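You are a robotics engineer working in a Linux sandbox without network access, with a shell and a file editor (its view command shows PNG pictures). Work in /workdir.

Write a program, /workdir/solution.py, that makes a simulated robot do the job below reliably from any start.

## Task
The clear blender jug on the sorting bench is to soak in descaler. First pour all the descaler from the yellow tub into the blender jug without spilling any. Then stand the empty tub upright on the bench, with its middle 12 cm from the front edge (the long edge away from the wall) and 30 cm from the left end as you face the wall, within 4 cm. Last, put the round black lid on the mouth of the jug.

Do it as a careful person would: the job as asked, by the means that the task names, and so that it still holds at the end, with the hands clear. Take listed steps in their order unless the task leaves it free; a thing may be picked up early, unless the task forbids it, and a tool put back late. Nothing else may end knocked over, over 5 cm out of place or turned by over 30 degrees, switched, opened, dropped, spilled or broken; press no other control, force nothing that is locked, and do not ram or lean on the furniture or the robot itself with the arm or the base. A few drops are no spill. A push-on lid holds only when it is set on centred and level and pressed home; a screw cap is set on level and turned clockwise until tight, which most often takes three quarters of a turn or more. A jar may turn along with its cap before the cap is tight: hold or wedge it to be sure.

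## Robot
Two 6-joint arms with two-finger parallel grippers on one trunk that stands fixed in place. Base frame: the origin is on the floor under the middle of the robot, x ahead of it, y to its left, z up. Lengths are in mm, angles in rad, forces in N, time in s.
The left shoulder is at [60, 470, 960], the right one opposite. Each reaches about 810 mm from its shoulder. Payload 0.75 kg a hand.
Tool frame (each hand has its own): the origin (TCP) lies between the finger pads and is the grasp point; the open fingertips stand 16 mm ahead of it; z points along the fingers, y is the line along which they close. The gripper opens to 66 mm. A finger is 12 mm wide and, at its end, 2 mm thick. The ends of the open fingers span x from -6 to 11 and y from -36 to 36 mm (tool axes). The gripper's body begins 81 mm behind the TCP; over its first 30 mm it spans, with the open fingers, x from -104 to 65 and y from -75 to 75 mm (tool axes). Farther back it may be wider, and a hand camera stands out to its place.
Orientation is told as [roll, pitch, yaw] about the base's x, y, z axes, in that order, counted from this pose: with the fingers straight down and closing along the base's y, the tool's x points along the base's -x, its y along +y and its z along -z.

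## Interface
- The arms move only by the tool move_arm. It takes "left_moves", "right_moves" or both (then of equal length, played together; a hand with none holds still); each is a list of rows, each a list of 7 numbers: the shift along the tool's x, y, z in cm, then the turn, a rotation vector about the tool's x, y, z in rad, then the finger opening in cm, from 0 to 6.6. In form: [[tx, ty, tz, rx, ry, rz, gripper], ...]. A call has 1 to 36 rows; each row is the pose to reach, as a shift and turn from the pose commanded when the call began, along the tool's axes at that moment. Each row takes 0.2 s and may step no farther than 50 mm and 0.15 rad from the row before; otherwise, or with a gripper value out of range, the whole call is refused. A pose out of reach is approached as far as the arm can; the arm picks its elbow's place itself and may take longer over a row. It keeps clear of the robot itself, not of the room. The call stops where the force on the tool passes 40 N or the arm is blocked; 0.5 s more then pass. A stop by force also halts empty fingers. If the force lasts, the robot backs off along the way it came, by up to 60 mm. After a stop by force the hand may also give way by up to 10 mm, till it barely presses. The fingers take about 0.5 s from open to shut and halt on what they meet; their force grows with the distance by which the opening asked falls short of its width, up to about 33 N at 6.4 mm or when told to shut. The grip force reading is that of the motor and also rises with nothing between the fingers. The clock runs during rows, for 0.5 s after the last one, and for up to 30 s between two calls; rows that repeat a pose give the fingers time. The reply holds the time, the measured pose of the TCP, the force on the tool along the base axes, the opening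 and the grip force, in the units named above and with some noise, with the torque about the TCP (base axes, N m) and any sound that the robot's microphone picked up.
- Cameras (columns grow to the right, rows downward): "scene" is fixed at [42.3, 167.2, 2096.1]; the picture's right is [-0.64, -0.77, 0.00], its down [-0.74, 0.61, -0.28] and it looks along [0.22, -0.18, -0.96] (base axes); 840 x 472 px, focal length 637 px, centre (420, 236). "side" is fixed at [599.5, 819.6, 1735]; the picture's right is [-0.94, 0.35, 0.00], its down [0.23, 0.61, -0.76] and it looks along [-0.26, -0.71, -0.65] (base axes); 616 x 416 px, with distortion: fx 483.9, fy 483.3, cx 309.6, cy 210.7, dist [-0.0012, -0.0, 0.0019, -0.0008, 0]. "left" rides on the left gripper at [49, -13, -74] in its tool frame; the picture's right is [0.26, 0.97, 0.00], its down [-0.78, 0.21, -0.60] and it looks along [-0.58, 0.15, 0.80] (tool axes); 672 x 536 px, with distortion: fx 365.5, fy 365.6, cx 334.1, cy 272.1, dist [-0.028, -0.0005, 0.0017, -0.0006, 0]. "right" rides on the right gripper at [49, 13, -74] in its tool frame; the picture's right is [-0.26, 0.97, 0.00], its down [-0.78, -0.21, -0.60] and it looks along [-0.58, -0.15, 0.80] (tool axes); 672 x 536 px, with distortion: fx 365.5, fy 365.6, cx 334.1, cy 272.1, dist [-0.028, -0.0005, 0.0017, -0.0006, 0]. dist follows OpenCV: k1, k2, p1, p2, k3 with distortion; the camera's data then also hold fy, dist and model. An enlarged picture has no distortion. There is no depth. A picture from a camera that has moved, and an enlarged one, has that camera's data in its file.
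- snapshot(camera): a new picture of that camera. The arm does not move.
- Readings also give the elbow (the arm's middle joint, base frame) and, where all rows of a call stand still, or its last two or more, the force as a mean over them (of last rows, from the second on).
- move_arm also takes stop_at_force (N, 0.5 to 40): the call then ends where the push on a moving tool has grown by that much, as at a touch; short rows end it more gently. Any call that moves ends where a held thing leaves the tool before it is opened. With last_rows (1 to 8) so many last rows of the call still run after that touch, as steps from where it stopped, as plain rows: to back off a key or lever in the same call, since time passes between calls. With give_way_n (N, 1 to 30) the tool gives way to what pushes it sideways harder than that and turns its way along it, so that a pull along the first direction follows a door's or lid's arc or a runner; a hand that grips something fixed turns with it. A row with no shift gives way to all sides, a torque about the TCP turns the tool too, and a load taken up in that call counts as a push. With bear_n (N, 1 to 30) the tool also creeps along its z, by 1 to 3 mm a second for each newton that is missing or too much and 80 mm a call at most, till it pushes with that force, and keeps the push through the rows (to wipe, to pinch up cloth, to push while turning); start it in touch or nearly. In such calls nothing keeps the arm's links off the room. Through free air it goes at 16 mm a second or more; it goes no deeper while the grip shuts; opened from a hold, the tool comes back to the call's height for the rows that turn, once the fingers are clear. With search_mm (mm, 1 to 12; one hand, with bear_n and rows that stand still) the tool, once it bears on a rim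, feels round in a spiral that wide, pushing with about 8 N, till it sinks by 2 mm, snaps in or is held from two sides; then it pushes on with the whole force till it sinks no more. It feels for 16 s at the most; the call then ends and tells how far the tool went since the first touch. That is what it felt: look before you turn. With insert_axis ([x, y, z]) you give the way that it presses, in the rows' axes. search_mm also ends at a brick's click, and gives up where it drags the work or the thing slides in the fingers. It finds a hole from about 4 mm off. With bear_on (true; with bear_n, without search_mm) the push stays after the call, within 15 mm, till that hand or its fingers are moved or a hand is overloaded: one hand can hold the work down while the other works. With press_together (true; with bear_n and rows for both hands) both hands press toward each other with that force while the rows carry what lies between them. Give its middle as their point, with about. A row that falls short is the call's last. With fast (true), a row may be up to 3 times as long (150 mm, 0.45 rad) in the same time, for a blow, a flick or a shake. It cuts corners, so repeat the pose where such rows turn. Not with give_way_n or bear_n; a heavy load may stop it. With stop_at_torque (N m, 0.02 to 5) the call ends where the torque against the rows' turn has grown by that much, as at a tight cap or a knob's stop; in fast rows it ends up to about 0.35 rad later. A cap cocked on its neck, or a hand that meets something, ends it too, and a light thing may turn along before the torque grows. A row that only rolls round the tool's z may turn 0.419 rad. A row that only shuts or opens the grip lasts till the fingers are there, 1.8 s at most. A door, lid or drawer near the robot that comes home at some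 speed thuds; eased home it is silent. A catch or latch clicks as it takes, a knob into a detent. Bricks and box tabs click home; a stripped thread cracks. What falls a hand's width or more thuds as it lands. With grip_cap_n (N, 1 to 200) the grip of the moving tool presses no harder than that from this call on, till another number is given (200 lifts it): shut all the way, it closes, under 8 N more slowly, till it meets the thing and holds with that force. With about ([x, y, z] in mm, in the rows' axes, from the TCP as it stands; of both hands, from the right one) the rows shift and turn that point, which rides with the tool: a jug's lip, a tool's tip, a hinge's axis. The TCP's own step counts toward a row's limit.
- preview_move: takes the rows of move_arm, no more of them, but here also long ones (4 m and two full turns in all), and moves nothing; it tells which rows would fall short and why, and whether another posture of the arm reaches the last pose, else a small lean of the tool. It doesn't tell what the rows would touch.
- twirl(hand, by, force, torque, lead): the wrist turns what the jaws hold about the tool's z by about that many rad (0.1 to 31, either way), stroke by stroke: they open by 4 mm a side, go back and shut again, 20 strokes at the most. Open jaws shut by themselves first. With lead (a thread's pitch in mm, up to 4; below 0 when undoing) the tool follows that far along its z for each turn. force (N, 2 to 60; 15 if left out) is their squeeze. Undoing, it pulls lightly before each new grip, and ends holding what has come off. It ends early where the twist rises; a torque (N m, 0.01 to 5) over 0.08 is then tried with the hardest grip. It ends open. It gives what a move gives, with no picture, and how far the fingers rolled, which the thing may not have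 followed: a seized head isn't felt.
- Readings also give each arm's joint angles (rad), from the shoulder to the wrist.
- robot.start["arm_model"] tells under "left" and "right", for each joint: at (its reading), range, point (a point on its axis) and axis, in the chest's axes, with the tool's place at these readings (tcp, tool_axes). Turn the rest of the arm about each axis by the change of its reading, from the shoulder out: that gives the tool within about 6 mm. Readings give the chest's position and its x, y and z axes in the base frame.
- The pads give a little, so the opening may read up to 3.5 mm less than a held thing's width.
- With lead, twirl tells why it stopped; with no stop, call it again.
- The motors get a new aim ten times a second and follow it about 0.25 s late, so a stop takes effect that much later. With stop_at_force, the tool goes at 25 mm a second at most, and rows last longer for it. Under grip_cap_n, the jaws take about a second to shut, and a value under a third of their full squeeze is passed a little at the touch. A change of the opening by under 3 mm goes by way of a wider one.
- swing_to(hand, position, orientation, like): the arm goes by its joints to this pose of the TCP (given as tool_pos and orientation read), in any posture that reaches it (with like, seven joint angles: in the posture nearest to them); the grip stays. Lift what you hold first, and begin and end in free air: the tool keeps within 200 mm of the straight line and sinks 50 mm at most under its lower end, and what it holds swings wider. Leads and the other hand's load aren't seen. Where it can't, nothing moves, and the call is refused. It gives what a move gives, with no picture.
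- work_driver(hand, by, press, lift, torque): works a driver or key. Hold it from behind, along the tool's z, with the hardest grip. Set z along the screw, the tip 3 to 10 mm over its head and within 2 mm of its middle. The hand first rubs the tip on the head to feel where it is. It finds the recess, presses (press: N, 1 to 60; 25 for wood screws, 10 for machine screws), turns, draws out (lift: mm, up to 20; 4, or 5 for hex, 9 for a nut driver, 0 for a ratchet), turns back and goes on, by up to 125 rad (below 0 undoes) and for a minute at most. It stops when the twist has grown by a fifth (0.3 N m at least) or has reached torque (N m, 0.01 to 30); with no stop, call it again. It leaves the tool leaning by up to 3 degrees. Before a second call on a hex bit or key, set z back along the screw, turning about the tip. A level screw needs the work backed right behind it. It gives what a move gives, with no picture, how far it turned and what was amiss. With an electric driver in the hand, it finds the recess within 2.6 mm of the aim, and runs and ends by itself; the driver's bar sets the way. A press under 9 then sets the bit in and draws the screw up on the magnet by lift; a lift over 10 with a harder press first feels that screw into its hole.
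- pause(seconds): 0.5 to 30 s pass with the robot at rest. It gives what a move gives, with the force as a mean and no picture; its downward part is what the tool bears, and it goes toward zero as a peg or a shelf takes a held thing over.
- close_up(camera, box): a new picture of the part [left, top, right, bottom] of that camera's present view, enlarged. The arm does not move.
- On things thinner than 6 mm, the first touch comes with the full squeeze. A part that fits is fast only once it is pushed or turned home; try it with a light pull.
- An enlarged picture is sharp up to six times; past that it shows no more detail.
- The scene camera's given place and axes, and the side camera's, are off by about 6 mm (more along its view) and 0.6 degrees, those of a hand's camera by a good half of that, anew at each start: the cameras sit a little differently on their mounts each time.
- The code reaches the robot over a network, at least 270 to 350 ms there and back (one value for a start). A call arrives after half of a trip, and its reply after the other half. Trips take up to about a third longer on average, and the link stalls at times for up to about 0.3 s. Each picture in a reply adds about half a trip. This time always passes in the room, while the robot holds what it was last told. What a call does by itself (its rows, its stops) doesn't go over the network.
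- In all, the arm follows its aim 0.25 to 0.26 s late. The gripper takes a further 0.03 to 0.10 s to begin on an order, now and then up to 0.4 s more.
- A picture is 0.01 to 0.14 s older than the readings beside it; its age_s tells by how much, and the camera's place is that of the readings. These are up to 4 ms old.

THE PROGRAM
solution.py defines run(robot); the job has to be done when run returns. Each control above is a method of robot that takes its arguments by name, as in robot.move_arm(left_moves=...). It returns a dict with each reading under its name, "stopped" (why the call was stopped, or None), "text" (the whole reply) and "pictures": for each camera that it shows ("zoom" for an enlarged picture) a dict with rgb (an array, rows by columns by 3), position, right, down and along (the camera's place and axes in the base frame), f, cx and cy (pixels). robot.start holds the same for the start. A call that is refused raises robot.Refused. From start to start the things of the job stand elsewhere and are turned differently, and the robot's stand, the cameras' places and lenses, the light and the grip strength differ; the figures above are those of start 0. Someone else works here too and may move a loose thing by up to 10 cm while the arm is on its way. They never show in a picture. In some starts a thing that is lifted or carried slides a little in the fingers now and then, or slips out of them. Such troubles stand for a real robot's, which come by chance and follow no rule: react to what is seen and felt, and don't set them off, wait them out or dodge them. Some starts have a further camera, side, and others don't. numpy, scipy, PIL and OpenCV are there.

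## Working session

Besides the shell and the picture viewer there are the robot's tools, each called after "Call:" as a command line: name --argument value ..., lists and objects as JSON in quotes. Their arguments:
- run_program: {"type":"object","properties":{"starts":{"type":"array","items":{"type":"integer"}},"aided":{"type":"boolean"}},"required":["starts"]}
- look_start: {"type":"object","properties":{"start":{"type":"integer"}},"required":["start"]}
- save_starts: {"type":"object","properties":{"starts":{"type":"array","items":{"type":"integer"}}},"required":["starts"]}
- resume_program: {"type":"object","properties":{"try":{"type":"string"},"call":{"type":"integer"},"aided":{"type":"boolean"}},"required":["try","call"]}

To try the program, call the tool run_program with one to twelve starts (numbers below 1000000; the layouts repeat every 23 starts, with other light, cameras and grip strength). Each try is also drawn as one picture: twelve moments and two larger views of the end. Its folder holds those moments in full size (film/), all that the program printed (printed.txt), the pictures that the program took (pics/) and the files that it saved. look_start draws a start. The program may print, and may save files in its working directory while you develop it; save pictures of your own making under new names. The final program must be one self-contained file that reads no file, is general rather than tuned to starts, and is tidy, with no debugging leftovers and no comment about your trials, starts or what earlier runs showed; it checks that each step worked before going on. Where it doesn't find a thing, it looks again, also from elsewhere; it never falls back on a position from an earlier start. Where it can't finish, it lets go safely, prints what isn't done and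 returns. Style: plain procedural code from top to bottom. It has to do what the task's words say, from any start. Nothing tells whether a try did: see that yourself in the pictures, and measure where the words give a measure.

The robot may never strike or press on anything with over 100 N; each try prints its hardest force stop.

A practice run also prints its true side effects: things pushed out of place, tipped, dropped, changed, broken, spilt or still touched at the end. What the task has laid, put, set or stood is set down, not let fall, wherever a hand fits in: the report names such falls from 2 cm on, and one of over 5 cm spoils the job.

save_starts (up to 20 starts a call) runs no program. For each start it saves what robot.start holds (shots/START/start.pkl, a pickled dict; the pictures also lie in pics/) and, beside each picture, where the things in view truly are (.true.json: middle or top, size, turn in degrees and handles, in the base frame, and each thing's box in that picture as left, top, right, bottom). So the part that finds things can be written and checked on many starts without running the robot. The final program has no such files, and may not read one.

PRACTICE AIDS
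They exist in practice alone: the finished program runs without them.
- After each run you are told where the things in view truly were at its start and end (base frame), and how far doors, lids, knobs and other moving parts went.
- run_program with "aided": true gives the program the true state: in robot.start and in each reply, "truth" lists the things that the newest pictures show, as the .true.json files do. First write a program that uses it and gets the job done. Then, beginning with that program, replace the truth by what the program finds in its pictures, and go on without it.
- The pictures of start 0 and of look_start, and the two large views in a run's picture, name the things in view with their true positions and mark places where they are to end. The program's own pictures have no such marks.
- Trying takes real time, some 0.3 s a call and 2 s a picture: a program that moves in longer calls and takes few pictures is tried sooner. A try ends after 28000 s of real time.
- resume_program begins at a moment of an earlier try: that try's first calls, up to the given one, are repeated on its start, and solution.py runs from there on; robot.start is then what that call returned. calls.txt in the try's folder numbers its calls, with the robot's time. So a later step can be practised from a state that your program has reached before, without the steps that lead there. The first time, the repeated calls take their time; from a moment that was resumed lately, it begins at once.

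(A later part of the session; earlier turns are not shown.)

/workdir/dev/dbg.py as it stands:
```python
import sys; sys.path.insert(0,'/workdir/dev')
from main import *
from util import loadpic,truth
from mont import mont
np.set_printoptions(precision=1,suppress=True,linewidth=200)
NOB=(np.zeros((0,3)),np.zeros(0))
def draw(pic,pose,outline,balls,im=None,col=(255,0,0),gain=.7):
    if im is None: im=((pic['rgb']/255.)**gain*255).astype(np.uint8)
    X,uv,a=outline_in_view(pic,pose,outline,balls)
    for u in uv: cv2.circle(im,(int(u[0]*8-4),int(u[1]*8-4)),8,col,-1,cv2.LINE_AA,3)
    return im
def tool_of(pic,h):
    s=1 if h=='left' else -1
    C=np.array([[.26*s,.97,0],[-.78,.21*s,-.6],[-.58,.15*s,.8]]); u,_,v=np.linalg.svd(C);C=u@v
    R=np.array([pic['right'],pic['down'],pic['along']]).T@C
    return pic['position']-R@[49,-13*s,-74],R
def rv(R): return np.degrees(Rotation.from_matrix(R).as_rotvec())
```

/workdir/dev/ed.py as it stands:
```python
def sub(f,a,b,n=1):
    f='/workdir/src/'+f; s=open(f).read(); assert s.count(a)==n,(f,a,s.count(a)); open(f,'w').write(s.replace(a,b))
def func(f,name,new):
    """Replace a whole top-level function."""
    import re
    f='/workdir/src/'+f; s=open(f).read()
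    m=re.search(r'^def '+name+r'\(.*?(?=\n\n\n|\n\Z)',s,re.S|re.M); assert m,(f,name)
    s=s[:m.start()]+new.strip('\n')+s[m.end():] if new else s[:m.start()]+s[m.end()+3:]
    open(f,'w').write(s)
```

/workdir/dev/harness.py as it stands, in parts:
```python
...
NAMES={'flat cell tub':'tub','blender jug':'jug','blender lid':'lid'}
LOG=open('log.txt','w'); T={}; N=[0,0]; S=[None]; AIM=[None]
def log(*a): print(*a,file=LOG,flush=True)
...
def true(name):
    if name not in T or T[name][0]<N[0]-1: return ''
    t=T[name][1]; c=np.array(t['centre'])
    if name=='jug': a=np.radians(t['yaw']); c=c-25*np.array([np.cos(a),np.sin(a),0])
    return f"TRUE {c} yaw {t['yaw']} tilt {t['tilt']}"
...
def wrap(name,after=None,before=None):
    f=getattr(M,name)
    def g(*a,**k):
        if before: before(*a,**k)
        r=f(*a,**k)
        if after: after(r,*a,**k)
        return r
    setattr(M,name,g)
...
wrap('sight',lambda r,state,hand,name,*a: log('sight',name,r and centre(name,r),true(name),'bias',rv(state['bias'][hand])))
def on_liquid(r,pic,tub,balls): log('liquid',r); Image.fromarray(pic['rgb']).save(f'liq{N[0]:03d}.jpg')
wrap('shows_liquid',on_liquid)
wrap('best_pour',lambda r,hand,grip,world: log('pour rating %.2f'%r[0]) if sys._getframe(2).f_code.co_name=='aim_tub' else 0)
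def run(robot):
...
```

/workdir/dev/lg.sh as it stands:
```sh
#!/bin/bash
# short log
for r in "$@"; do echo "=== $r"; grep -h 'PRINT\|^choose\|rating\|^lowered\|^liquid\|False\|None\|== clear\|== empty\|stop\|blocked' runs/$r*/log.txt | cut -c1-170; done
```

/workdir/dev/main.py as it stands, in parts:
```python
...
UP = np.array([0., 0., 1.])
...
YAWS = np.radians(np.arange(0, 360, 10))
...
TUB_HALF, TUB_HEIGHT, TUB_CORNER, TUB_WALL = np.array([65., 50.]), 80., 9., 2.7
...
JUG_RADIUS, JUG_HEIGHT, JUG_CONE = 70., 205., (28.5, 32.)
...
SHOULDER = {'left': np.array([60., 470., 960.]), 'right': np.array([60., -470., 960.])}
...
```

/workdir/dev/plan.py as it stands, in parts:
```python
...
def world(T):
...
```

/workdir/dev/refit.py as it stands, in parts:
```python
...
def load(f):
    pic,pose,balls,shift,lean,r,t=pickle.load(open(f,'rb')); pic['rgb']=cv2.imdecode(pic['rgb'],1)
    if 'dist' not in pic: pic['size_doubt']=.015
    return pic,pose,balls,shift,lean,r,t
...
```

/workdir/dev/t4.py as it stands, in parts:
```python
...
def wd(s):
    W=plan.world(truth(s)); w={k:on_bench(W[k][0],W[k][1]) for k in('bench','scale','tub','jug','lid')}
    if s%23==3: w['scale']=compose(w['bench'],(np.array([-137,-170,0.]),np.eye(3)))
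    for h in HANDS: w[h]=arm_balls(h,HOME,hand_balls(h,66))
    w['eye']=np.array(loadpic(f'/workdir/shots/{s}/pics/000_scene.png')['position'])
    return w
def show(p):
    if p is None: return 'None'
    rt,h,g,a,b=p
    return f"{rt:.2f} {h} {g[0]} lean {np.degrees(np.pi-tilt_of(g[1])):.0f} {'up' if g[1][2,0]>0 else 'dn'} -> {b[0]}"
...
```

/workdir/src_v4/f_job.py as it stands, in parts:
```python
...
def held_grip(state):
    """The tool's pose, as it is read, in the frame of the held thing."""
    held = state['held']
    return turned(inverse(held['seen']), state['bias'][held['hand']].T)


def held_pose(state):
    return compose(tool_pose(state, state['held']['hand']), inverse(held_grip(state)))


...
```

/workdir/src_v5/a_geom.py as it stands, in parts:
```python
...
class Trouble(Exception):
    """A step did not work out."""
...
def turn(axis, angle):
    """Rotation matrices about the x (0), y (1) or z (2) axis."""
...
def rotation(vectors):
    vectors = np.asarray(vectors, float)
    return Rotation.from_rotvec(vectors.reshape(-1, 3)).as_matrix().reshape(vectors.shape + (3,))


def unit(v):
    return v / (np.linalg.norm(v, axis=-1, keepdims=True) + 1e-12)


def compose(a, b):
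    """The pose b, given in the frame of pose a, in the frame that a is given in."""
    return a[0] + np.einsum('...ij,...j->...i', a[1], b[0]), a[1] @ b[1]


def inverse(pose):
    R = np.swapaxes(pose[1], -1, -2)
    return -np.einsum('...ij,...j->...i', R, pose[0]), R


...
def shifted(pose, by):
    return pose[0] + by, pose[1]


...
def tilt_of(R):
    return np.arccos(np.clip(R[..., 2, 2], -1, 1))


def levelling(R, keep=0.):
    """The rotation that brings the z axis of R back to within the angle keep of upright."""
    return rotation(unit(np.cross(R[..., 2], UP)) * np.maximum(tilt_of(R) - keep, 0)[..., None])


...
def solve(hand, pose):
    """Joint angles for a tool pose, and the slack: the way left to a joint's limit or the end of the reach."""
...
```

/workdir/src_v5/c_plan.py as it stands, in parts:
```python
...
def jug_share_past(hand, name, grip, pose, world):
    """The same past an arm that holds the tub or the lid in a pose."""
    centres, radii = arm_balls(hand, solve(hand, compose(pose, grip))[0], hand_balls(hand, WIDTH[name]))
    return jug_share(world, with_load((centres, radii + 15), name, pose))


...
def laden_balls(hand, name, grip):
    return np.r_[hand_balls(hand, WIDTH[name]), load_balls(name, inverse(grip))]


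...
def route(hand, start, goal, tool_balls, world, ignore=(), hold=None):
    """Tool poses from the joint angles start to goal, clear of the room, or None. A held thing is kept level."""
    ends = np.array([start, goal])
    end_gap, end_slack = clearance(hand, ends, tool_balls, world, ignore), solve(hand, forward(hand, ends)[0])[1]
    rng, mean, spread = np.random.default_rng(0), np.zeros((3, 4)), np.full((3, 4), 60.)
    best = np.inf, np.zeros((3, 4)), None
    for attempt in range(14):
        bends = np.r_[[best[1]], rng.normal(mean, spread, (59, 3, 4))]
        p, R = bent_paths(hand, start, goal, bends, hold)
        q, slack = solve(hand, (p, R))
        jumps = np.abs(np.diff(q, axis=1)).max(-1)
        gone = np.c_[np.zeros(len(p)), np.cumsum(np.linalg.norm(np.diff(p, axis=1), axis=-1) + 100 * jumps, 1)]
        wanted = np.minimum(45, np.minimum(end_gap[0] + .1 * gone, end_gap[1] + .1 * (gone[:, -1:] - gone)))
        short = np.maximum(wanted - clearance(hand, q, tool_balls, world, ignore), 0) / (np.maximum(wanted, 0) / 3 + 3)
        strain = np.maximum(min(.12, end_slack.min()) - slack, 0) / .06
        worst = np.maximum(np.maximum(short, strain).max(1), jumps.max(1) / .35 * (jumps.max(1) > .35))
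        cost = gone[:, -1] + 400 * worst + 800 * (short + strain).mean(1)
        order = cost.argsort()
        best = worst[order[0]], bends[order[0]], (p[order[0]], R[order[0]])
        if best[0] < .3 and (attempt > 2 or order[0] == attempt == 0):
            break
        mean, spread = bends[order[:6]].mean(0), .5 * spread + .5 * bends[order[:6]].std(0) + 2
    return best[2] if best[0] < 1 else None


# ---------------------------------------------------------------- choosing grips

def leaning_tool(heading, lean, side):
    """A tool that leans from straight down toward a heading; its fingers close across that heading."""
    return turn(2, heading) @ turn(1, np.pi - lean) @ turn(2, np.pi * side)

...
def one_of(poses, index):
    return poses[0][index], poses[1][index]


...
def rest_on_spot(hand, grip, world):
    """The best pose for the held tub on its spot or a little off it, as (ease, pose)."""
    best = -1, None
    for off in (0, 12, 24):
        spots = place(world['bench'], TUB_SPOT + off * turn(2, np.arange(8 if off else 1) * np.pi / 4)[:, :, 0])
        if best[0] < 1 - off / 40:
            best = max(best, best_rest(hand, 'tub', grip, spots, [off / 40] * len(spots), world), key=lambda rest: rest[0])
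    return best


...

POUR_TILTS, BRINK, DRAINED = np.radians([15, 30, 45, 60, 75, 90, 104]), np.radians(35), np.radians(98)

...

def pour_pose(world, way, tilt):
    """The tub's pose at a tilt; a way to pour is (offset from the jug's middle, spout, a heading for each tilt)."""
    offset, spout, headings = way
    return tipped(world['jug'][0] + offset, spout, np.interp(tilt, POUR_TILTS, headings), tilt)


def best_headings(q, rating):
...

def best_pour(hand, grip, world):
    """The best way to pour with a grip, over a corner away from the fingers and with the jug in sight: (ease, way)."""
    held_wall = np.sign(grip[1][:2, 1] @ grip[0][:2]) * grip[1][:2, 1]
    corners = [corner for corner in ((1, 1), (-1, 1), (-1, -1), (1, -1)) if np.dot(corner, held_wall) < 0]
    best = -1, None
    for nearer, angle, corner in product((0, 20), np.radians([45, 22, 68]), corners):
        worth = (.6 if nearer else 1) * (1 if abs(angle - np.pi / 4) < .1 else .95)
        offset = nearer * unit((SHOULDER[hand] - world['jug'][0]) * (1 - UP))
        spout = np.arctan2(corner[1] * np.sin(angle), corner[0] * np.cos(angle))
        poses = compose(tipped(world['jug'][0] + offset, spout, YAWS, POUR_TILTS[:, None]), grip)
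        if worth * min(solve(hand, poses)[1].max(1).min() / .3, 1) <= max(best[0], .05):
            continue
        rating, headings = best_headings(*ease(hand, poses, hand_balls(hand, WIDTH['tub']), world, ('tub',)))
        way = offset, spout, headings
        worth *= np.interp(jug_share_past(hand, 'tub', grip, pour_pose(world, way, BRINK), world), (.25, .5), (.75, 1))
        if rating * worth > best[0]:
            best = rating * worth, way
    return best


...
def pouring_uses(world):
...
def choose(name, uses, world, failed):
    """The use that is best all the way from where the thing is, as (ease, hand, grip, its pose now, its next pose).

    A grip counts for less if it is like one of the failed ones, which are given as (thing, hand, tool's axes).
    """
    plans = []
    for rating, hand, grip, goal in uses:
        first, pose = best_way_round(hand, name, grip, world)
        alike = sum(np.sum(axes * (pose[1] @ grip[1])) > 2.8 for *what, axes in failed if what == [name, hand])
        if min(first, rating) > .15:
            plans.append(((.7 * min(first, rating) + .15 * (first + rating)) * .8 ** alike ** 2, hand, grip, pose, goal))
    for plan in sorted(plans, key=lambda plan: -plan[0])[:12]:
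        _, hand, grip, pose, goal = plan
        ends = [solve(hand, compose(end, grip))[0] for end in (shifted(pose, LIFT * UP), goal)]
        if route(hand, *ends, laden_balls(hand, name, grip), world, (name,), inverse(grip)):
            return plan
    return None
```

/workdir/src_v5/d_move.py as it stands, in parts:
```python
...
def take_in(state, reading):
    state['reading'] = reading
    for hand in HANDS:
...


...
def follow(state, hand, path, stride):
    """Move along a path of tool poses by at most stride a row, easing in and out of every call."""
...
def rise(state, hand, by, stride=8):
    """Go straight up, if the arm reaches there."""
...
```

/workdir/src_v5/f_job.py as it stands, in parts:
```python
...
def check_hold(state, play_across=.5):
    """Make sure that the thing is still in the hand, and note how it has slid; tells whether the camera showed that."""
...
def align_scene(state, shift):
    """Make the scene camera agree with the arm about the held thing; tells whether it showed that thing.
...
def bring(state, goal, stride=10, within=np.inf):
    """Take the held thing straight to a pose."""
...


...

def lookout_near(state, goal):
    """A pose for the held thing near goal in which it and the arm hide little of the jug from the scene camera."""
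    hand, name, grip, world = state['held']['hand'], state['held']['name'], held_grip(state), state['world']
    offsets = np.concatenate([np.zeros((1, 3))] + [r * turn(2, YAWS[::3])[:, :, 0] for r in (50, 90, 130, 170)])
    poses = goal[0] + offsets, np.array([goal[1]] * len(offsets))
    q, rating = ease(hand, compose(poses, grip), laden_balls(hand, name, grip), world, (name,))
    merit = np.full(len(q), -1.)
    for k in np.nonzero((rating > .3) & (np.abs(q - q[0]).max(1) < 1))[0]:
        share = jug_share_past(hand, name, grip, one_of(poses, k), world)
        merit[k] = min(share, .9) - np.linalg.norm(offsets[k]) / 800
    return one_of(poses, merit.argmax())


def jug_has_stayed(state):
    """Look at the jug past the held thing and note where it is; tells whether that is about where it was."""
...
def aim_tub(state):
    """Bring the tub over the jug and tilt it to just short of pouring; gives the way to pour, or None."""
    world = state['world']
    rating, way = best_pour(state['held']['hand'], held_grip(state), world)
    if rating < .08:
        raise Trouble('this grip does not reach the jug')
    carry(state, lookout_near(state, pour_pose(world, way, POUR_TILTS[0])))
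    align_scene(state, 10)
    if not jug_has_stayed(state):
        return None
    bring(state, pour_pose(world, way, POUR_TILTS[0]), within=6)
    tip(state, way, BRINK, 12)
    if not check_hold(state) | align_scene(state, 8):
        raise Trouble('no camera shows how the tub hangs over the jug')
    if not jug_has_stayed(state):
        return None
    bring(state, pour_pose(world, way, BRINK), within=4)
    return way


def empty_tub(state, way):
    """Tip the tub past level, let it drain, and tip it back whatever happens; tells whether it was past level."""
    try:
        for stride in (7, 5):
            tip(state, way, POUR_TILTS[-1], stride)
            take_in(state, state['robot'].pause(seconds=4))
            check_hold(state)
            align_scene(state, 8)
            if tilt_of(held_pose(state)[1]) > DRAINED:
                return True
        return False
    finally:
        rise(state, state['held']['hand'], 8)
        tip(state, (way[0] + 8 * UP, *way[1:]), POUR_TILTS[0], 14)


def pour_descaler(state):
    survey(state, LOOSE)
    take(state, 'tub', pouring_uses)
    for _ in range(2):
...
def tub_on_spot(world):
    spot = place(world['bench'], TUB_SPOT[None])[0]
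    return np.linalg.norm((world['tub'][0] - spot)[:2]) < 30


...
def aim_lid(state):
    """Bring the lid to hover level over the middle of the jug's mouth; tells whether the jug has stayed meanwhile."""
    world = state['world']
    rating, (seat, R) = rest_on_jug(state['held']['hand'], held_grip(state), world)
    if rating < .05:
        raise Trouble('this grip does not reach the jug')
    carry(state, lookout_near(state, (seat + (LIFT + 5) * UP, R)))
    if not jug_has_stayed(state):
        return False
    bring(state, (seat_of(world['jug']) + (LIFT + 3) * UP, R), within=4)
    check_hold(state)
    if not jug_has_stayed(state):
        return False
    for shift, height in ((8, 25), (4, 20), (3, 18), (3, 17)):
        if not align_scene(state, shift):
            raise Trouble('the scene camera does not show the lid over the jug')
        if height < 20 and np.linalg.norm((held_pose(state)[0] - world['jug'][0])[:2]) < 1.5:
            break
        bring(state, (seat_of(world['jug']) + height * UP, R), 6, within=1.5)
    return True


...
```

```bash
cd /workdir; cat dev/t15.py; cat dev/ed.py; cd dev; (time python3 t15.py 3 26 12 13 25) 2>&1 | cut -c1-200
```

```text
from t4 import *
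import pickle
def look(name,p,w):
    _,h,g,pose,_=p; lp=look_pose(h,name,pose,g,w); q,sl=solve(h,lp); mid=place(inverse(lp),middle_of(name,pose)[None])[0]
    wi=backed_off(compose(pose,g),APPROACH)
    r1=route(h,HOME,q,hand_balls(h,OPEN[name]),w); r2=route(h,q,solve(h,wi)[0],hand_balls(h,OPEN[name]),w)
    return 'look %.2f'%sl+('' if r1 and r2 else ' NO ROUTE')
for s in map(int,sys.argv[1:]):
    w=wd(s)
    for name in ('tub','lid'):
        t=time.time(); u=pouring_uses(w) if name=='tub' else covering_uses(w); p=choose(name,u,w,[]); ex=''
        if p and name=='tub':
            r,way=best_pour(p[1],p[2],w); ex='pour %.2f off %.0f share %.2f'%(r,np.linalg.norm(way[0]),jug_share_past(p[1],'tub',p[2],pour_pose(w,way,BRINK),w))
        print(s,name,len(u),show(p)[:60].split('->')[0],ex,p and look(name,p,w),'%.0fs'%(time.time()-t),flush=True)
        if p is None or p[0]<.55:
            d=choose(name,detour_uses(name,u,w),w,[]); print('      detour',show(d),d and look(name,d,w),'TAKEN' if d and (p is None or d[0]>p[0]+.2) else '','%.0fs'%(time.time()-t))
        w['tub']=compose(w['bench'],(TUB_SPOT,np.eye(3)))
def sub(f,a,b,n=1):
    f='/workdir/src/'+f; s=open(f).read(); assert s.count(a)==n,(f,a,s.count(a)); open(f,'w').write(s.replace(a,b))
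def func(f,name,new):
    """Replace a whole top-level function."""
    import re
    f='/workdir/src/'+f; s=open(f).read()
    m=re.search(r'^def '+name+r'\(.*?(?=\n\n\n|\n\Z)',s,re.S|re.M); assert m,(f,name)
    s=s[:m.start()]+new.strip('\n')+s[m.end():] if new else s[:m.start()]+s[m.end()+3:]
    open(f,'w').write(s)
3 tub 50 0.40 right [ 63.6 -16.   68. ] lean 49 dn  pour 0.30 off 20 share 1.00 look 0.21 17s
      detour None None  18s
3 lid 29 0.85 left [-5.6 -0.  46.5] lean 55 dn   look 0.62 7s
26 tub 50 0.40 right [ 63.6 -16.   68. ] lean 49 dn  pour 0.30 off 20 share 0.55 look 0.21 18s
      detour None None  19s
26 lid 30 0.85 left [-5.6 -0.  46.5] lean 55 dn   look 0.62 9s
12 tub 66 0.63 right [63.6 16.  68. ] lean 49 dn  pour 0.56 off 0 share 0.54 look 0.24 24s
12 lid 35 1.00 right [-5.6 -0.  46.5] lean 55 dn   look 0.74 10s
13 tub 60 0.62 right [ 63.6 -16.   68. ] lean 49 dn  pour 0.56 off 0 share 1.00 look 0.57 19s
13 lid 31 0.95 right [-5.6 -0.  46.5] lean 55 dn   look 0.63 10s
25 tub 40 0.39 right [ 8.  48.6 68. ] lean 55 up  pour 0.37 off 20 share 0.53 look 0.40 21s
      detour 0.62 right [63.6  0.  68. ] lean 0 dn -> [ 490. -210.  890.] look 0.51 TAKEN 38s
25 lid 26 0.92 right [-4.8 -0.  47.2] lean 50 dn   look 0.74 9s

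real	2m44.380s
user	1m38.062s
sys	0m57.131s
```

```bash
cd /workdir; cp -r src src_v6; cd dev; python3 - <<'EOF'
from ed import *
func('c_plan.py','tipped','''
def tipped(foot, aside, spout, heading, tilt):
    """The tub tilted toward its direction spout, which faces heading, with that corner edge over a jug's foot.

    The first of the liquid also runs down the outside, so at that time the edge's lower end is over the mouth as well.
    """
    degrees = np.degrees(tilt)
    lip = np.r_[np.sign([np.cos(spout), np.sin(spout)]) * (TUB_HALF - 3), TUB_HEIGHT]
    ahead = np.interp(degrees, [0, 30, 45, 60, 75, 90, 105], [-20, 5, 17, 18, -2, -6, -6])
    over = np.interp(degrees, [0, 30, 45, 60, 75, 90, 105], [130, 112, 92, 72, 55, 39, 35])
    R = turn(2, heading) @ turn(1, tilt) @ turn(2, -spout)
    offset = np.stack(np.broadcast_arrays(ahead, aside, JUG_HEIGHT + over), -1)
    return compose((foot, turn(2, heading)), (offset, np.eye(3)))[0] - R @ lip, R
''')
func('c_plan.py','pour_pose','''
def pour_pose(world, way, tilt):
    """The tub's pose at a tilt; a way to pour is (how far aside of the jug's middle, spout, a heading for each tilt)."""
    aside, spout, headings = way
    return tipped(world['jug'][0], aside, spout, np.interp(tilt, POUR_TILTS, headings), tilt)
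''')
sub('c_plan.py','''    for nearer, angle, corner in product((0, 20), np.radians([45, 22, 68]), corners):
        worth = (.6 if nearer else 1) * (1 if abs(angle - np.pi / 4) < .1 else .95)
        offset = nearer * unit((SHOULDER[hand] - world['jug'][0]) * (1 - UP))
''','''    for aside, angle, corner in product((0, -22, 22), np.radians([45, 22, 68]), corners):
        worth = (.7 if aside else 1) * (1 if abs(angle - np.pi / 4) < .1 else .95)
''')
sub('c_plan.py',"tipped(world['jug'][0] + offset, spout, YAWS","tipped(world['jug'][0], aside, spout, YAWS")
sub('c_plan.py',"way = offset, spout, headings","way = aside, spout, headings")
EOF
python3 build.py; cat > t16.py <<'EOF'
from t4 import *
for s in map(int,sys.argv[1:]):
    w=wd(s); t=time.time(); u=pouring_uses(w); p=choose('tub',u,w,[]); ex=''
    if p:
        r,way=best_pour(p[1],p[2],w); ex='pour %.2f aside %.0f spout %.0f head %s share %.2f'%(r,way[0],np.degrees(way[1]),np.degrees(way[2]).round(),jug_share_past(p[1],'tub',p[2],pour_pose(w,way,BRINK),w))
    print(s,len(u),show(p)[:60].split('->')[0],ex,'%.0fs'%(time.time()-t),flush=True)
EOF
export OMP_NUM_THREADS=1 OPENBLAS_NUM_THREADS=1; (python3 t16.py 3 26 0 1 2 4 5 6 7 8 9 10 > ../out/a.txt &  python3 t16.py 11 12 13 14 15 16 17 18 19 20 21 22 > ../out/b.txt; wait); cat ../out/a.txt ../out/b.txt | cut -c1-200
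```

```text
3 58 0.45 right [ 63.6 -16.   68. ] lean 49 dn  pour 0.36 aside -22 spout 112 head [310. 310. 310. 310. 310. 310. 310.] share 1.00 19s
26 58 0.45 right [ 63.6 -16.   68. ] lean 49 dn  pour 0.36 aside -22 spout 112 head [310. 310. 310. 310. 310. 310. 310.] share 0.73 19s
0 46 1.00 left [ 2.  48.6 68. ] lean 49 dn  pour 1.00 aside 0 spout -45 head [230. 230. 230. 230. 230. 230. 230.] share 1.00 17s
1 66 0.52 right [ 8.  48.6 68. ] lean 55 up  pour 0.44 aside -22 spout -135 head [320. 320. 320. 320. 320. 320. 320.] share 0.39 36s
2 48 0.46 right [ 8.  48.6 68. ] lean 55 up  pour 0.45 aside -22 spout -135 head [320. 320. 320. 320. 320. 320. 320.] share 0.55 30s
4 46 0.96 left [63.6  0.  68. ] lean 35 dn  pour 0.95 aside 0 spout -135 head [40. 40. 40. 40. 40. 40. 40.] share 0.45 22s
5 64 0.56 right [ 63.6 -16.   68. ] lean 49 dn  pour 0.48 aside -22 spout 112 head [320. 330. 340. 340. 340. 340. 340.] share 0.65 23s
6 64 None  13s
7 60 0.18 right [ 0.  48.6 68. ] lean 35 dn  pour 0.23 aside -22 spout -158 head [310. 310. 310. 310. 310. 310. 310.] share 0.55 17s
8 66 0.78 left [-8.  48.6 68. ] lean 55 up  pour 0.93 aside 0 spout -112 head [40. 40. 50. 50. 50. 50. 50.] share 1.00 29s
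9 64 0.60 right [63.6 16.  68. ] lean 49 dn  pour 0.59 aside 22 spout -135 head [150. 150. 150. 150. 150. 150. 150.] share 0.41 24s
10 68 0.57 right [ 63.6 -16.   68. ] lean 49 dn  pour 0.55 aside 0 spout 112 head [310. 320. 330. 330. 330. 330. 330.] share 0.58 20s
11 76 0.65 right [ 8.  48.6 68. ] lean 55 up  pour 0.71 aside 0 spout -135 head [-30. -20. -20. -10.   0.   0.   0.] share 0.50 53s
12 66 0.67 right [63.6 16.  68. ] lean 49 dn  pour 0.61 aside 22 spout -135 head [150. 150. 150. 150. 150. 150. 150.] share 0.59 23s
13 60 0.61 right [ 63.6 -16.   68. ] lean 49 dn  pour 0.55 aside 0 spout 112 head [310. 320. 330. 340. 340. 350. 350.] share 1.00 18s
14 46 0.69 left [ 0.  48.6 68. ] lean 35 dn  pour 0.95 aside 0 spout -112 head [20. 20. 20. 20. 20. 20. 20.] share 1.00 25s
15 52 0.79 left [ 2.  48.6 68. ] lean 49 up  pour 0.87 aside 0 spout -112 head [230. 230. 230. 220. 210. 200. 200.] share 1.00 58s
16 30 None  6s
17 58 0.26 right [63.6  0.  68. ] lean 42 up  pour 0.30 aside 22 spout -112 head [170. 170. 170. 170. 170. 170. 170.] share 1.00 19s
18 44 0.48 left [63.6  0.  68. ] lean 15 dn  pour 0.68 aside 0 spout -112 head [50. 60. 60. 60. 60. 60. 60.] share 0.58 16s
19 58 0.58 right [ 8.  48.6 68. ] lean 55 up  pour 0.55 aside -22 spout -68 head [340. 340. 330. 330. 330. 330. 330.] share 0.71 27s
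20 66 0.43 right [63.6  8.  68. ] lean 42 dn  pour 0.43 aside 22 spout -112 head [170. 170. 170. 170. 170. 170. 170.] share 1.00 21s
21 52 0.29 right [ 63.6 -16.   68. ] lean 49 up  pour 0.28 aside -22 spout 112 head [310. 310. 310. 310. 310. 310. 310.] share 0.66 22s
22 52 0.27 right [ 63.6 -16.   68. ] lean 49 up  pour 0.21 aside -22 spout 112 head [320. 320. 320. 320. 320. 320. 320.] share 0.65 29s
```

```bash
cd /workdir/dev; python3 - <<'EOF'
from ed import *
sub('c_plan.py',"POUR_TILTS, BRINK, DRAINED = np.radians([15, 30, 45, 60, 75, 90, 104]), np.radians(35), np.radians(98)",
"""POUR_TILTS, DRAINED = np.radians([15, 30, 45, 60, 75, 90, 104]), np.radians(98)
DRY_STAGES, WET_STAGES = np.radians([33, 43]), np.radians([55, 66, 82, 104, 104])""")
sub('c_plan.py',"""        worth *= np.interp(jug_share_past(hand, 'tub', grip, pour_pose(world, way, BRINK), world), (.25, .5), (.75, 1))
""","""        share = jug_share_past(hand, 'tub', grip, pour_pose(world, way, DRY_STAGES[0]), world)
        worth *= np.interp(share, (.25, .5), (.75, 1))
""")
func('f_job.py','tip','''
def tip(state, way, last, stride, higher=0):
    """Tilt the held tub over the jug from its present angle to another."""
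    poses = pour_pose(state['world'], way, np.linspace(tilt_of(held_pose(state)[1]), last, 40))
    follow(state, state['held']['hand'], compose(shifted(poses, higher * UP), held_grip(state)), stride)
''')
sub('f_job.py','''    tip(state, way, BRINK, 12)
    if not check_hold(state) | align_scene(state, 8):
        raise Trouble('no camera shows how the tub hangs over the jug')
    if not jug_has_stayed(state):
        return None
    bring(state, pour_pose(world, way, BRINK), within=4)
    return way
''','''    for tilt in DRY_STAGES:
        tip(state, way, tilt, 8)
        if not check_hold(state) | align_scene(state, 8):
            raise Trouble('no camera shows how the tub hangs over the jug')
        if not jug_has_stayed(state):
            tip(state, way, POUR_TILTS[0], 10)
            return None
        bring(state, pour_pose(world, way, tilt), 6, within=4)
    return way
''')
func('f_job.py','empty_tub','''
def empty_tub(state, way):
    """Tip the tub past level, aiming anew on the way, and tip it back whatever happens; tells whether it drained."""
    try:
        for tilt in WET_STAGES:
            tip(state, way, tilt, 4)
            if tilt > DRAINED:
                take_in(state, state['robot'].pause(seconds=4))
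            check_hold(state)
            align_scene(state, 8)
            if min(tilt, tilt_of(held_pose(state)[1])) > DRAINED:
                return True
            if np.linalg.norm(held_pose(state)[0] - pour_pose(state['world'], way, tilt)[0]) > 8:
                bring(state, pour_pose(state['world'], way, tilt), 4, within=6)
        return False
    finally:
        rise(state, state['held']['hand'], 8)
        tip(state, way, POUR_TILTS[0], 14, higher=8)
''')
EOF
grep -n "BRINK" ../src/*.py harness.py
```

```text
(no output)
```

```bash
cd /workdir/dev; python3 - <<'EOF'
from ed import *
sub('f_job.py','''            tip(state, way, POUR_TILTS[0], 10)
            return None
''','''            p, R = held_pose(state)
            bring(state, (p, levelling(R, POUR_TILTS[0]) @ R))
            return None
''')
EOF
python3 build.py; cd ..; dev/lg.sh 023_start15; grep -n -B14 -A12 'PRINT' runs/023_start15/log.txt | cut -c1-200
```

```text
=== 023_start15
choose tub 47 (0.87, 'left', array([ 2. , 48.6, 68. ]), 'lean 49', 'up', array([ 473.5,  143.7, 1126. ]))
pour rating 0.95
PRINT Trouble: there is no clear route for the tub.
== clear_away #26
lowered True: held tub [ 311.1 -127.1  905.5] tilt 0.9 TRUE [ 313. -114.  900.] yaw -11.0 tilt 0 bias [ 1.4 -2.8 -3.6] shift [ -5.2 -15.    0. ]
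choose tub 53 (0.78, 'left', array([63.6,  0. , 68. ]), 'lean 35', 'dn', array([ 283.9,   41.2, 1128.7]))
pour rating 0.90
== empty_tub #85
liquid False
lowered True: held tub [ 324.4 -127.1  897.9] tilt 1.1 TRUE [ 328. -123.  900.] yaw 10.0 tilt 0 bias [ 0.9 -2.  -3.5] shift [-8.8 -6.2  0. ]
choose lid 30 (0.74, 'right', array([-6.4, -0. , 45.8]), 'lean 60', 'dn', array([ 374.6,   92.2, 1083. ]))
lowered True: held lid [ 376.    94.2 1072.5] tilt 1.5 TRUE [ 381.   92. 1072.] yaw 174.0 tilt 0 bias [-0.4 -0.4  0.1] shift [-8.8 -5.4  0. ]
36-   #19 left n3 t75.8 [322.3 -80.  932.7] miss [-0.5 -0.2 -1.1] 0.3 F [-5.9 19.4  0.9] w 40.0 0.1 
37-   #20 left n4 t77.6 [322.8 -80.4 933.4] miss [ 0.5 -0.4  0.7] 0.3 F [-4.5 12.6  1.6] w 2.8 26.5 
38- fit #21 tub hand q 1.00 n 95 d [ 0.1  1.2 -0.1] [ 0.1  0.  -0.2] at [-22.2  49.3  16.4] tilt 131.0 TRUE [ 310. -113.  900.] yaw -20.0 tilt 0
39-check_hold True: held tub [ 304.7 -126.3  905.9] tilt 0.0 TRUE [ 310. -113.  900.] yaw -20.0 tilt 0 bias [ 1.4 -2.8 -3.6] shift [ -8.1 -11.7   0. ]
40-   #22 left n6 t80.4 [322.9 -77.9 948.8] miss [  0.1   2.5 -14.6] 1.6 F [ -0.5   1.9 -13.9] w 2.8 26.7 
41-   #23 left n3 t81.9 [324.3 -81.  965.1] miss [ 1.5 -0.6  1.7] 0.2 F [ 1.  -7.  -9.2] w 2.8 27.2 
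42- fit #24 tub hand q 1.00 n 99 d [-0.6 -0.5  2.3] [0.1 0.5 0.4] at [-22.8  48.8  18.7] tilt 131.5 TRUE [ 311. -114.  931.] yaw -20.0 tilt 1
43-check_hold True: held tub [ 307.6 -126.8  935.6] tilt 0.8 TRUE [ 311. -114.  931.] yaw -20.0 tilt 1 bias [ 1.4 -2.8 -3.6] shift [ -8.1 -11.7   0. ]
44- fit #25 tub scene q 1.00 n 116 d [-0.2  3.3  0.5] [ 0.4  0.9 -0.2] at [ 307.5 -123.5  936.1] tilt 0.6 TRUE [ 311. -115.  932.] yaw -20.0 tilt 1
45-align_scene True: held tub [ 307.6 -126.8  935.6] tilt 0.8 TRUE [ 311. -115.  932.] yaw -20.0 tilt 1 bias [ 1.4 -2.8 -3.6] shift [ -7.9 -15.    0. ]
46-== aim_tub #25
47-pour rating 0.95
48-== carry #25
49-   #26 left n3 t85.1 [323.9 -80.6 971.5] miss [-0.4  0.4  0.4] 0.3 F [  0.4   2.9 -11.6] w 2.8 27.2 
50:PRINT Trouble: there is no clear route for the tub.
51-== clear_away #26
52-== put_down #26
53-== carry #26
54-   #27 left n3 t99.7 [324.  -80.8 978.1] miss [ 0.1 -0.2  0.6] 0.2 F [ -0.3   2.2 -12.2] w 2.8 26.9 
55-   #28 left n4 t105.7 [322.8 -74.3 963.9] miss [2.  1.6 4.8] 0.5 F [-3.5 25.4 -4.8] w 2.8 27.1 
56- fit #29 tub hand q 1.00 n 94 d [-0.3 -0.1  1.4] [0.1 0.6 0.2] at [-23.   48.6  20. ] tilt 132.1 TRUE [ 315. -110.  928.] yaw -11.0 tilt 1
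57-check_hold True: held tub [ 314.2 -122.4  933.8] tilt 1.0 TRUE [ 315. -110.  928.] yaw -11.0 tilt 1 bias [ 1.4 -2.8 -3.6] shift [ -7.9 -15.    0. ]
58- fit #30 tub scene q 1.00 n 113 d [-2.7 -0.   0.9] [ 0.8  1.4 -0.1] at [ 311.5 -122.5  934.7] tilt 0.8 TRUE [ 315. -110.  929.] yaw -11.0 tilt 1
59-align_scene True: held tub [ 314.2 -122.4  933.8] tilt 1.0 TRUE [ 315. -110.  929.] yaw -11.0 tilt 1 bias [ 1.4 -2.8 -3.6] shift [ -5.2 -15.    0. ]
60-   #31 left n3 t108.8 [320.2 -76.5 947.9] miss [-0.  -0.7 -0.1] 0.4 F [-0.5  4.1  0.5] w 2.8 26.9 
61-== lower #31
62-   #32 left n1 t109.8 [320.3 -77.4 946.4] miss [ 0.1 -0.9  1. ] 0.3 F [ 1.  -2.6  1.6] w 2.8 27.2 
```

```bash
cd /workdir/dev; cat t4.py | head -30; cat > t17.py <<'EOF'
from t4 import *
rng=np.random.default_rng(0)
for s in map(int,sys.argv[1:]):
    w=wd(s); p=choose('tub',pouring_uses(w),w,[])
    if not p: continue
    _,h,g,pose,_=p; out=[]
    for k in range(6):
        g2=(g[0]+rng.normal(0,3,3),g[1]@rotation(rng.normal(0,.04,3)))
        r,way=best_pour(h,g2,w); q0=solve(h,compose(shifted(pose,36*UP),g2))[0]
        if way is None: out.append('none'); continue
        goal=pour_pose(w,way,POUR_TILTS[0])
        st={'held':{'hand':h,'name':'tub','seen':inverse(g2)},'bias':{h:np.eye(3)},'world':w}
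        lo=lookout_near(st,goal)
        rs=[route(h,q0,solve(h,compose(x,g2))[0],laden_balls(h,'tub',g2),w,('tub',),inverse(g2)) is not None for x in (lo,goal)]
        out.append('%.2f h%.0f %d%d'%(r,np.degrees(way[2][0]),*rs))
    print(s,'%.2f'%p[0],out,flush=True)
EOF
export OMP_NUM_THREADS=1 OPENBLAS_NUM_THREADS=1; (timeout 550 python3 t17.py 15 0 1 3 4 5 8 9 > ../out/a.txt &  timeout 550 python3 t17.py 10 11 12 13 14 18 19 > ../out/b.txt; wait); cat ../out/a.txt ../out/b.txt | cut -c1-200
```

```text
from dbg import *
import plan,time
def wd(s):
    W=plan.world(truth(s)); w={k:on_bench(W[k][0],W[k][1]) for k in('bench','scale','tub','jug','lid')}
    if s%23==3: w['scale']=compose(w['bench'],(np.array([-137,-170,0.]),np.eye(3)))
    for h in HANDS: w[h]=arm_balls(h,HOME,hand_balls(h,66))
    w['eye']=np.array(loadpic(f'/workdir/shots/{s}/pics/000_scene.png')['position'])
    return w
def show(p):
    if p is None: return 'None'
    rt,h,g,a,b=p
    return f"{rt:.2f} {h} {g[0]} lean {np.degrees(np.pi-tilt_of(g[1])):.0f} {'up' if g[1][2,0]>0 else 'dn'} -> {b[0]}"
if __name__=='__main__':
  for s in range(23):
    w=wd(s);t=time.time();u=pouring_uses(w);p=choose('tub',u,w,[])
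    print(s,'tub',len(u),show(p),round(time.time()-t,1))
    if p is None or p[0]<.55: print('      detour',show(choose('tub',detour_uses('tub',u,w),w,[])),round(time.time()-t,1))
    w['tub']=compose(w['bench'],(TUB_SPOT,np.eye(3)));t=time.time()
    eye=loadpic(f'/workdir/shots/{s}/pics/000_scene.png')['position']
    u=covering_uses(w);p=choose('lid',u,w,[])
    print(s,'lid',len(u),show(p),round(time.time()-t,1))
    if p is None or p[0]<.55: print('      detour',show(choose('lid',detour_uses('lid',u,w),w,[])),round(time.time()-t,1))
15 0.79 ['0.85 h230 11', '0.93 h240 11', '0.89 h220 00', '0.89 h230 11', '0.93 h240 11', '0.81 h230 11']
0 1.00 ['1.00 h230 11', '1.00 h230 11', '1.00 h220 11', '1.00 h230 11', '1.00 h220 11', '1.00 h220 11']
10 0.57 ['0.53 h310 11', '0.54 h310 11', '0.53 h310 11', '0.64 h340 11', '0.58 h310 11', '0.53 h310 11']
11 0.65 ['0.59 h350 11', '0.81 h340 11', '0.88 h330 11', '0.64 h320 11', '0.60 h-30 01', '0.89 h-20 11']
```

```bash
cd /workdir/dev; uptime; ps aux --sort=-%cpu | head -4 | cut -c1-150; python3 - <<'EOF'
from ed import *
sub('c_plan.py','''    return best[2] if best[0] < 1 else None
''','''    return best[2] if best[0] < 1 else None


def laden_route(hand, name, grip, start, goal, world):
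    """Tool poses that take a held thing from one pose to another, or None."""
    (first, _), (last, slack) = (solve(hand, compose(pose, grip)) for pose in (start, goal))
    return route(hand, first, last, laden_balls(hand, name, grip), world, (name,), inverse(grip)) if slack > 0 else None
''')
sub('c_plan.py','''        ends = [solve(hand, compose(end, grip))[0] for end in (shifted(pose, LIFT * UP), goal)]
        if route(hand, *ends, laden_balls(hand, name, grip), world, (name,), inverse(grip)):
''','''        if laden_route(hand, name, grip, shifted(pose, LIFT * UP), goal, world):
''')
sub('c_plan.py','''def best_pour(hand, grip, world):
    """The best way to pour with a grip, over a corner away from the fingers and with the jug in sight: (ease, way)."""
''','''def best_pour(hand, grip, world, start=None):
    """The best way to pour with a grip, over a corner away from the fingers and with the jug in sight: (ease, way).

    If the tub's present pose is given as start, there is also a clear route from there.
    """
''')
sub('c_plan.py','''        if rating * worth > best[0]:
            best = rating * worth, way
''','''        first = pour_pose(world, way, POUR_TILTS[0])
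        if rating * worth > best[0] and (start is None or laden_route(hand, 'tub', grip, start, first, world)):
            best = rating * worth, way
''')
func('f_job.py','carry','''
def carry(state, *goals):
    """Take the held thing, kept level, to the first of the poses that a clear route leads to."""
    hand, name = state['held']['hand'], state['held']['name']
    for goal in goals:
        if path := laden_route(hand, name, held_grip(state), held_pose(state), goal, state['world']):
            follow(state, hand, path, 18)
            check_hold(state)
            return
    raise Trouble(f'there is no clear route for the {name}')
''')
sub('f_job.py','''    rating, way = best_pour(state['held']['hand'], held_grip(state), world)
    if rating < .08:
        raise Trouble('this grip does not reach the jug')
    carry(state, lookout_near(state, pour_pose(world, way, POUR_TILTS[0])))
''','''    rating, way = best_pour(state['held']['hand'], held_grip(state), world, held_pose(state))
    if rating < .08:
        raise Trouble('this grip does not reach the jug')
    carry_toward(state, pour_pose(world, way, POUR_TILTS[0]))
''')
sub('f_job.py',"    carry(state, lookout_near(state, (seat + (LIFT + 5) * UP, R)))\n","    carry_toward(state, (seat + (LIFT + 5) * UP, R))\n")
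sub('f_job.py','''def lookout_near(state, goal):
    """A pose for the held thing near goal in which it and the arm hide little of the jug from the scene camera."""''',
'''def carry_toward(state, goal):
    """Carry the held thing to a pose near goal in which it and the arm hide little of the jug from the scene camera."""''')
sub('f_job.py',"    return one_of(poses, merit.argmax())\n","    carry(state, one_of(poses, merit.argmax()), goal)\n")
EOF
grep -n "rise(" ../src/*.py
```

```text
 17:28:58 up 12:54,  0 users,  load average: 1.40, 1.85, 1.33
USER       PID %CPU %MEM    VSZ   RSS TTY      STAT START   TIME COMMAND
root      8637  0.4  0.0      0     0 ?        I    17:09   0:04 [kdamond.0]
root         1  0.1  0.2  63176 12132 ?        S<Ll 04:34   1:09 /process_api --firecracker-init --addr 0.0.0.0:2024 --max-ws-buffer-size 32768 --bloc
../src/d_move.py:85:def rise(state, hand, by, stride=8):
../src/d_move.py:106:    rise(state, hand, 8)
../src/f_job.py:89:    rise(state, hand, LIFT)
../src/f_job.py:227:        rise(state, state['held']['hand'], 8)
../src/f_job.py:297:    rise(state, hand, LIFT)
```

```bash
cd /workdir/dev; python3 - <<'EOF'
from ed import *
sub('f_job.py','''    hand, name = state['held']['hand'], state['held']['name']
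    for goal in goals:
''','''    hand, name = state['held']['hand'], state['held']['name']
    rise(state, hand, 6)
    for goal in goals:
''')
EOF
cat > spot.py <<'EOF'
import sys,re,glob,json,numpy as np
np.set_printoptions(precision=0,suppress=True)
def vec(s): return np.array([float(x) for x in s.split()])
for d in sorted(sum([glob.glob(f'/workdir/runs/{r}_*') for r in sys.argv[1:]],[])):
    s=int(d.split('start')[1])%23
    t=json.load(open(f'/workdir/shots/{s}/pics/000_scene.true.json')); t=t if isinstance(t,list) else t['things']
    b=[x for x in t if x['name']=='sorting bench'][0]; a=np.radians(b['yaw']+90); c=np.array(b.get('top',b.get('centre')))
    R=lambda a: np.array([[np.cos(a),-np.sin(a)],[np.sin(a),np.cos(a)]])
    goal=c[:2]+R(a)@[-130,70]
    L=open(d+'/log.txt').read()
    tub=re.findall(r'survey tub \[(.*?)\] yaw \S+ (?:TRUE \[(.*?)\])?',L)[-1]; be=re.findall(r'survey bench \[(.*?)\] yaw (\S+)',L)[-1]
    bel=vec(tub[0])[:2]-vec(be[0])[:2]-R(np.radians(float(be[1])))@[-130,70]
    if tub[1]: tr=vec(tub[1])[:2]-goal; print(d[14:],'believed',bel,'true',tr,'%.0f'%np.linalg.norm(tr),'error %.0f'%np.linalg.norm(bel-tr))
    else: print(d[14:],'believed',bel,'goal',goal)
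EOF
python3 spot.py 021 022 023
```

```text
021_start7 believed [9. 2.] true [9. 6.] 11 error 4
022_start10 believed [14.  2.] true [15.  0.] 15 error 3
022_start16 believed [10.  6.] true [11.  9.] 14 error 3
022_start18 believed [-6. -9.] true [ -5. -11.] 12 error 2
022_start19 believed [20. -3.] true [20. -2.] 20 error 1
022_start22 believed [-5. -2.] true [-8.  0.] 8 error 3
022_start9 believed [ 26. -11.] true [ 23. -10.] 25 error 3
023_start11 believed [-22.  13.] true [-27.  12.] 30 error 5
023_start12 believed [-10.   5.] true [-11.   5.] 12 error 1
023_start13 believed [-14.   1.] true [-15.   0.] 15 error 2
023_start14 believed [ 6. -2.] true [ 4. -2.] 4 error 2
023_start15 believed [-15. -22.] true [-22. -23.] 32 error 7
023_start17 believed [4. 1.] true [-1.  2.] 2 error 5
023_start20 believed [ 4. -3.] true [4. 4.] 6 error 7
023_start21 believed [ -5. -13.] true [-6. -6.] 8 error 7
023_start25 believed [ 8. -3.] true [ 7. -2.] 7 error 1
023_start26 believed [-14.   9.] true [-14.  10.] 17 error 1
```

```bash
cd /workdir/dev; python3 - <<'EOF'
from ed import *
sub('c_plan.py','for off in (0, 12, 24):','for off in (0, 11, 22):')
sub('c_plan.py','off / 40','off / 32',2)
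sub('f_job.py',"[:2]) < 30","[:2]) < 29")
EOF
python3 build.py; python3 - <<'EOF'
import re
s=open('/workdir/dev/harness.py').read()
s=s.replace("wrap('best_pour',lambda r,hand,grip,world: log('pour rating %.2f'%r[0])","wrap('best_pour',lambda r,hand,grip,world,*a: (WAY.__setitem__(0,r[1]),log('pour rating %.2f'%r[0],r[1] and (r[1][0],np.degrees(r[1][1]).round(),np.degrees(r[1][2]))))")
s=s.replace("AIM=[None]","AIM=[None]; WAY=[None]")
s=s.replace("def on_liquid","""def on_tip(r,state,way,*a,**k):
    if 'truth' not in S[0].start: return
    S[0].snapshot(camera='scene')
    if 'jug' not in T or not true('tub'): return
    p=M.held_pose(state); j=T['jug'][1]; a=np.radians(j['yaw']); jug=np.array(j['centre'])-25*np.array([np.cos(a),np.sin(a),0]); jug[2]=1065
    lip=np.r_[np.sign([np.cos(way[1]),np.sin(way[1])])*(M.TUB_HALF-3),40]; h=np.interp(M.tilt_of(p[1]),M.POUR_TILTS,way[2])
    log('lip tilt %.0f true %s'%(np.degrees(M.tilt_of(p[1])),T['tub'][1]['tilt']),(np.array(T['tub'][1]['centre'])+p[1]@lip-jug)@M.turn(2,h))
wrap('tip',on_tip)
def on_liquid""")
open('/workdir/dev/harness.py','w').write(s)
EOF
sed -i 's/\^liquid/^liquid\\|^lip/' lg.sh; cat > ../solution.py <<'EOF'
import sys; sys.path.insert(0,'/workdir/dev')
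from harness import run
EOF
cd /tmp && python3 -c "
import sys; sys.path.insert(0,'/workdir/dev')
import harness"
```

```text
(no output)
```

Call:
run_program --starts '[26,47]' --aided true

```text
start 26: the program ran to its end; ended at 354 s after 171 calls; force stops 0; side effects: none; picture: runs/038_start26/film.png
truly, at the start (base frame, mm): flat cell tub middle [543.0, -93.0, 900.0], turned 0.0 degrees; blender jug middle [415.0, 78.0, 963.0], turned -1.0 degrees; sorting bench top [707.0, -28.0, 860.0], turned -45.0 degrees; blender lid middle [715.0, 197.0, 879.0], turned -158.0 degrees; ball bearing middle [482.0, 219.0, 864.0], turned 39.0 degrees
truly, at the end (base frame, mm): flat cell tub middle [549.0, -54.0, 900.0], turned -21.0 degrees; blender jug middle [415.0, 78.0, 963.0], turned -1.0 degrees; sorting bench top [707.0, -28.0, 860.0], turned -45.0 degrees; blender lid middle [389.0, 78.0, 1072.0], turned 107.0 degrees; ball bearing middle [482.0, 219.0, 864.0], turned 39.0 degrees
truly, parts that move: scrap scale tare button slides from 0 (shut) to 2 (open) mm: -0 at the start, -0 to -0 on the way, -0 at the end; breaker board video switch turns from 0 (shut) to 44 (open) degrees: 44 at the start, 44 to 44 on the way, 44 at the end; breaker board motors switch turns from 0 (shut) to 44 (open) degrees: 44 at the start, 44 to 44 on the way, 44 at the end; breaker board desk switch turns from 0 (shut) to 44 (open) degrees: 44 at the start, 44 to 44 on the way, 44 at the end; breaker board test switch turns from 0 (shut) to 44 (open) degrees: 44 at the start, 44 to 44 on the way, 44 at the end; breaker board main switch turns from 0 (shut) to 44 (open) degrees: 44 at the start, 44 to 44 on the way, 44 at the end; breaker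 board till switch turns from 0 (shut) to 44 (open) degrees: 44 at the start, 44 to 44 on the way, 44 at the end
real 1204 s, calls 171

start 47: the program ran to its end; ended at 437 s after 166 calls; force stops 0; side effects: none; picture: runs/038_start47/film.png
truly, at the start (base frame, mm): flat cell tub middle [336.0, -175.0, 900.0], turned 11.0 degrees; blender jug middle [340.0, 50.0, 963.0], turned -158.0 degrees; sorting bench top [480.0, -220.0, 860.0], turned -90.0 degrees; blender lid middle [631.0, -14.0, 879.0], turned -91.0 degrees; scrap scale tare button middle [294.0, -450.0, 924.0], slid to -0.0 (shut 0.0, open 2.0); scrap scale middle [398.0, -390.0, 990.0], turned -90.0 degrees; breaker board till switch middle [646.0, -355.0, 1235.0], turned to 44.0 degrees (shut 0.0, open 44.0); breaker board test switch middle [646.0, -305.0, 1235.0], turned to 44.0 degrees (shut 0.0, open 44.0); breaker board motors switch middle [646.0, -255.0, 1235.0], turned to 44.0 degrees (shut 0.0, open 44.0); workshop light wall switch middle [714.0, -550.0, 1245.0], turned to 44.0 degrees (shut 0.0, open 44.0); breaker board video switch middle [646.0, -205.0, 1235.0], turned to 44.0 degrees (shut 0.0, open 44.0)
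truly, at the end (base frame, mm): flat cell tub middle [359.0, -148.0, 900.0], turned 21.0 degrees; blender jug middle [340.0, 50.0, 963.0], turned -158.0 degrees; sorting bench top [480.0, -220.0, 860.0], turned -90.0 degrees; blender lid middle [364.0, 59.0, 1072.0], turned -70.0 degrees; scrap scale tare button middle [294.0, -450.0, 924.0], slid to -0.0 (shut 0.0, open 2.0); scrap scale middle [398.0, -390.0, 990.0], turned -90.0 degrees; breaker board till switch middle [646.0, -355.0, 1235.0], turned to 44.0 degrees (shut 0.0, open 44.0); breaker board test switch middle [646.0, -305.0, 1235.0], turned to 44.0 degrees (shut 0.0, open 44.0); breaker board motors switch middle [646.0, -255.0, 1235.0], turned to 44.0 degrees (shut 0.0, open 44.0); workshop light wall switch middle [714.0, -550.0, 1245.0], turned to 44.0 degrees (shut 0.0, open 44.0); breaker board video switch middle [646.0, -205.0, 1235.0], turned to 44.0 degrees (shut 0.0, open 44.0)
truly, parts that move: scrap scale tare button slides from 0 (shut) to 2 (open) mm: -0 at the start, -0 to -0 on the way, -0 at the end; breaker board till switch turns from 0 (shut) to 44 (open) degrees: 44 at the start, 44 to 44 on the way, 44 at the end; breaker board test switch turns from 0 (shut) to 44 (open) degrees: 44 at the start, 44 to 44 on the way, 44 at the end; breaker board motors switch turns from 0 (shut) to 44 (open) degrees: 44 at the start, 44 to 44 on the way, 44 at the end; workshop light wall switch turns from 0 (shut) to 44 (open) degrees: 44 at the start, 44 to 44 on the way, 44 at the end; breaker board video switch turns from 0 (shut) to 44 (open) degrees: 44 at the start, 44 to 44 on the way, 44 at the end; breaker board desk switch turns from 0 (shut) to 44 (open) degrees: 44 at the start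, 44 to 44 on the way, 44 at the end; breaker board main switch turns from 0 (shut) to 44 (open) degrees: 44 at the start, 44 to 44 on the way, 44 at the end
real 1363 s, calls 166
```

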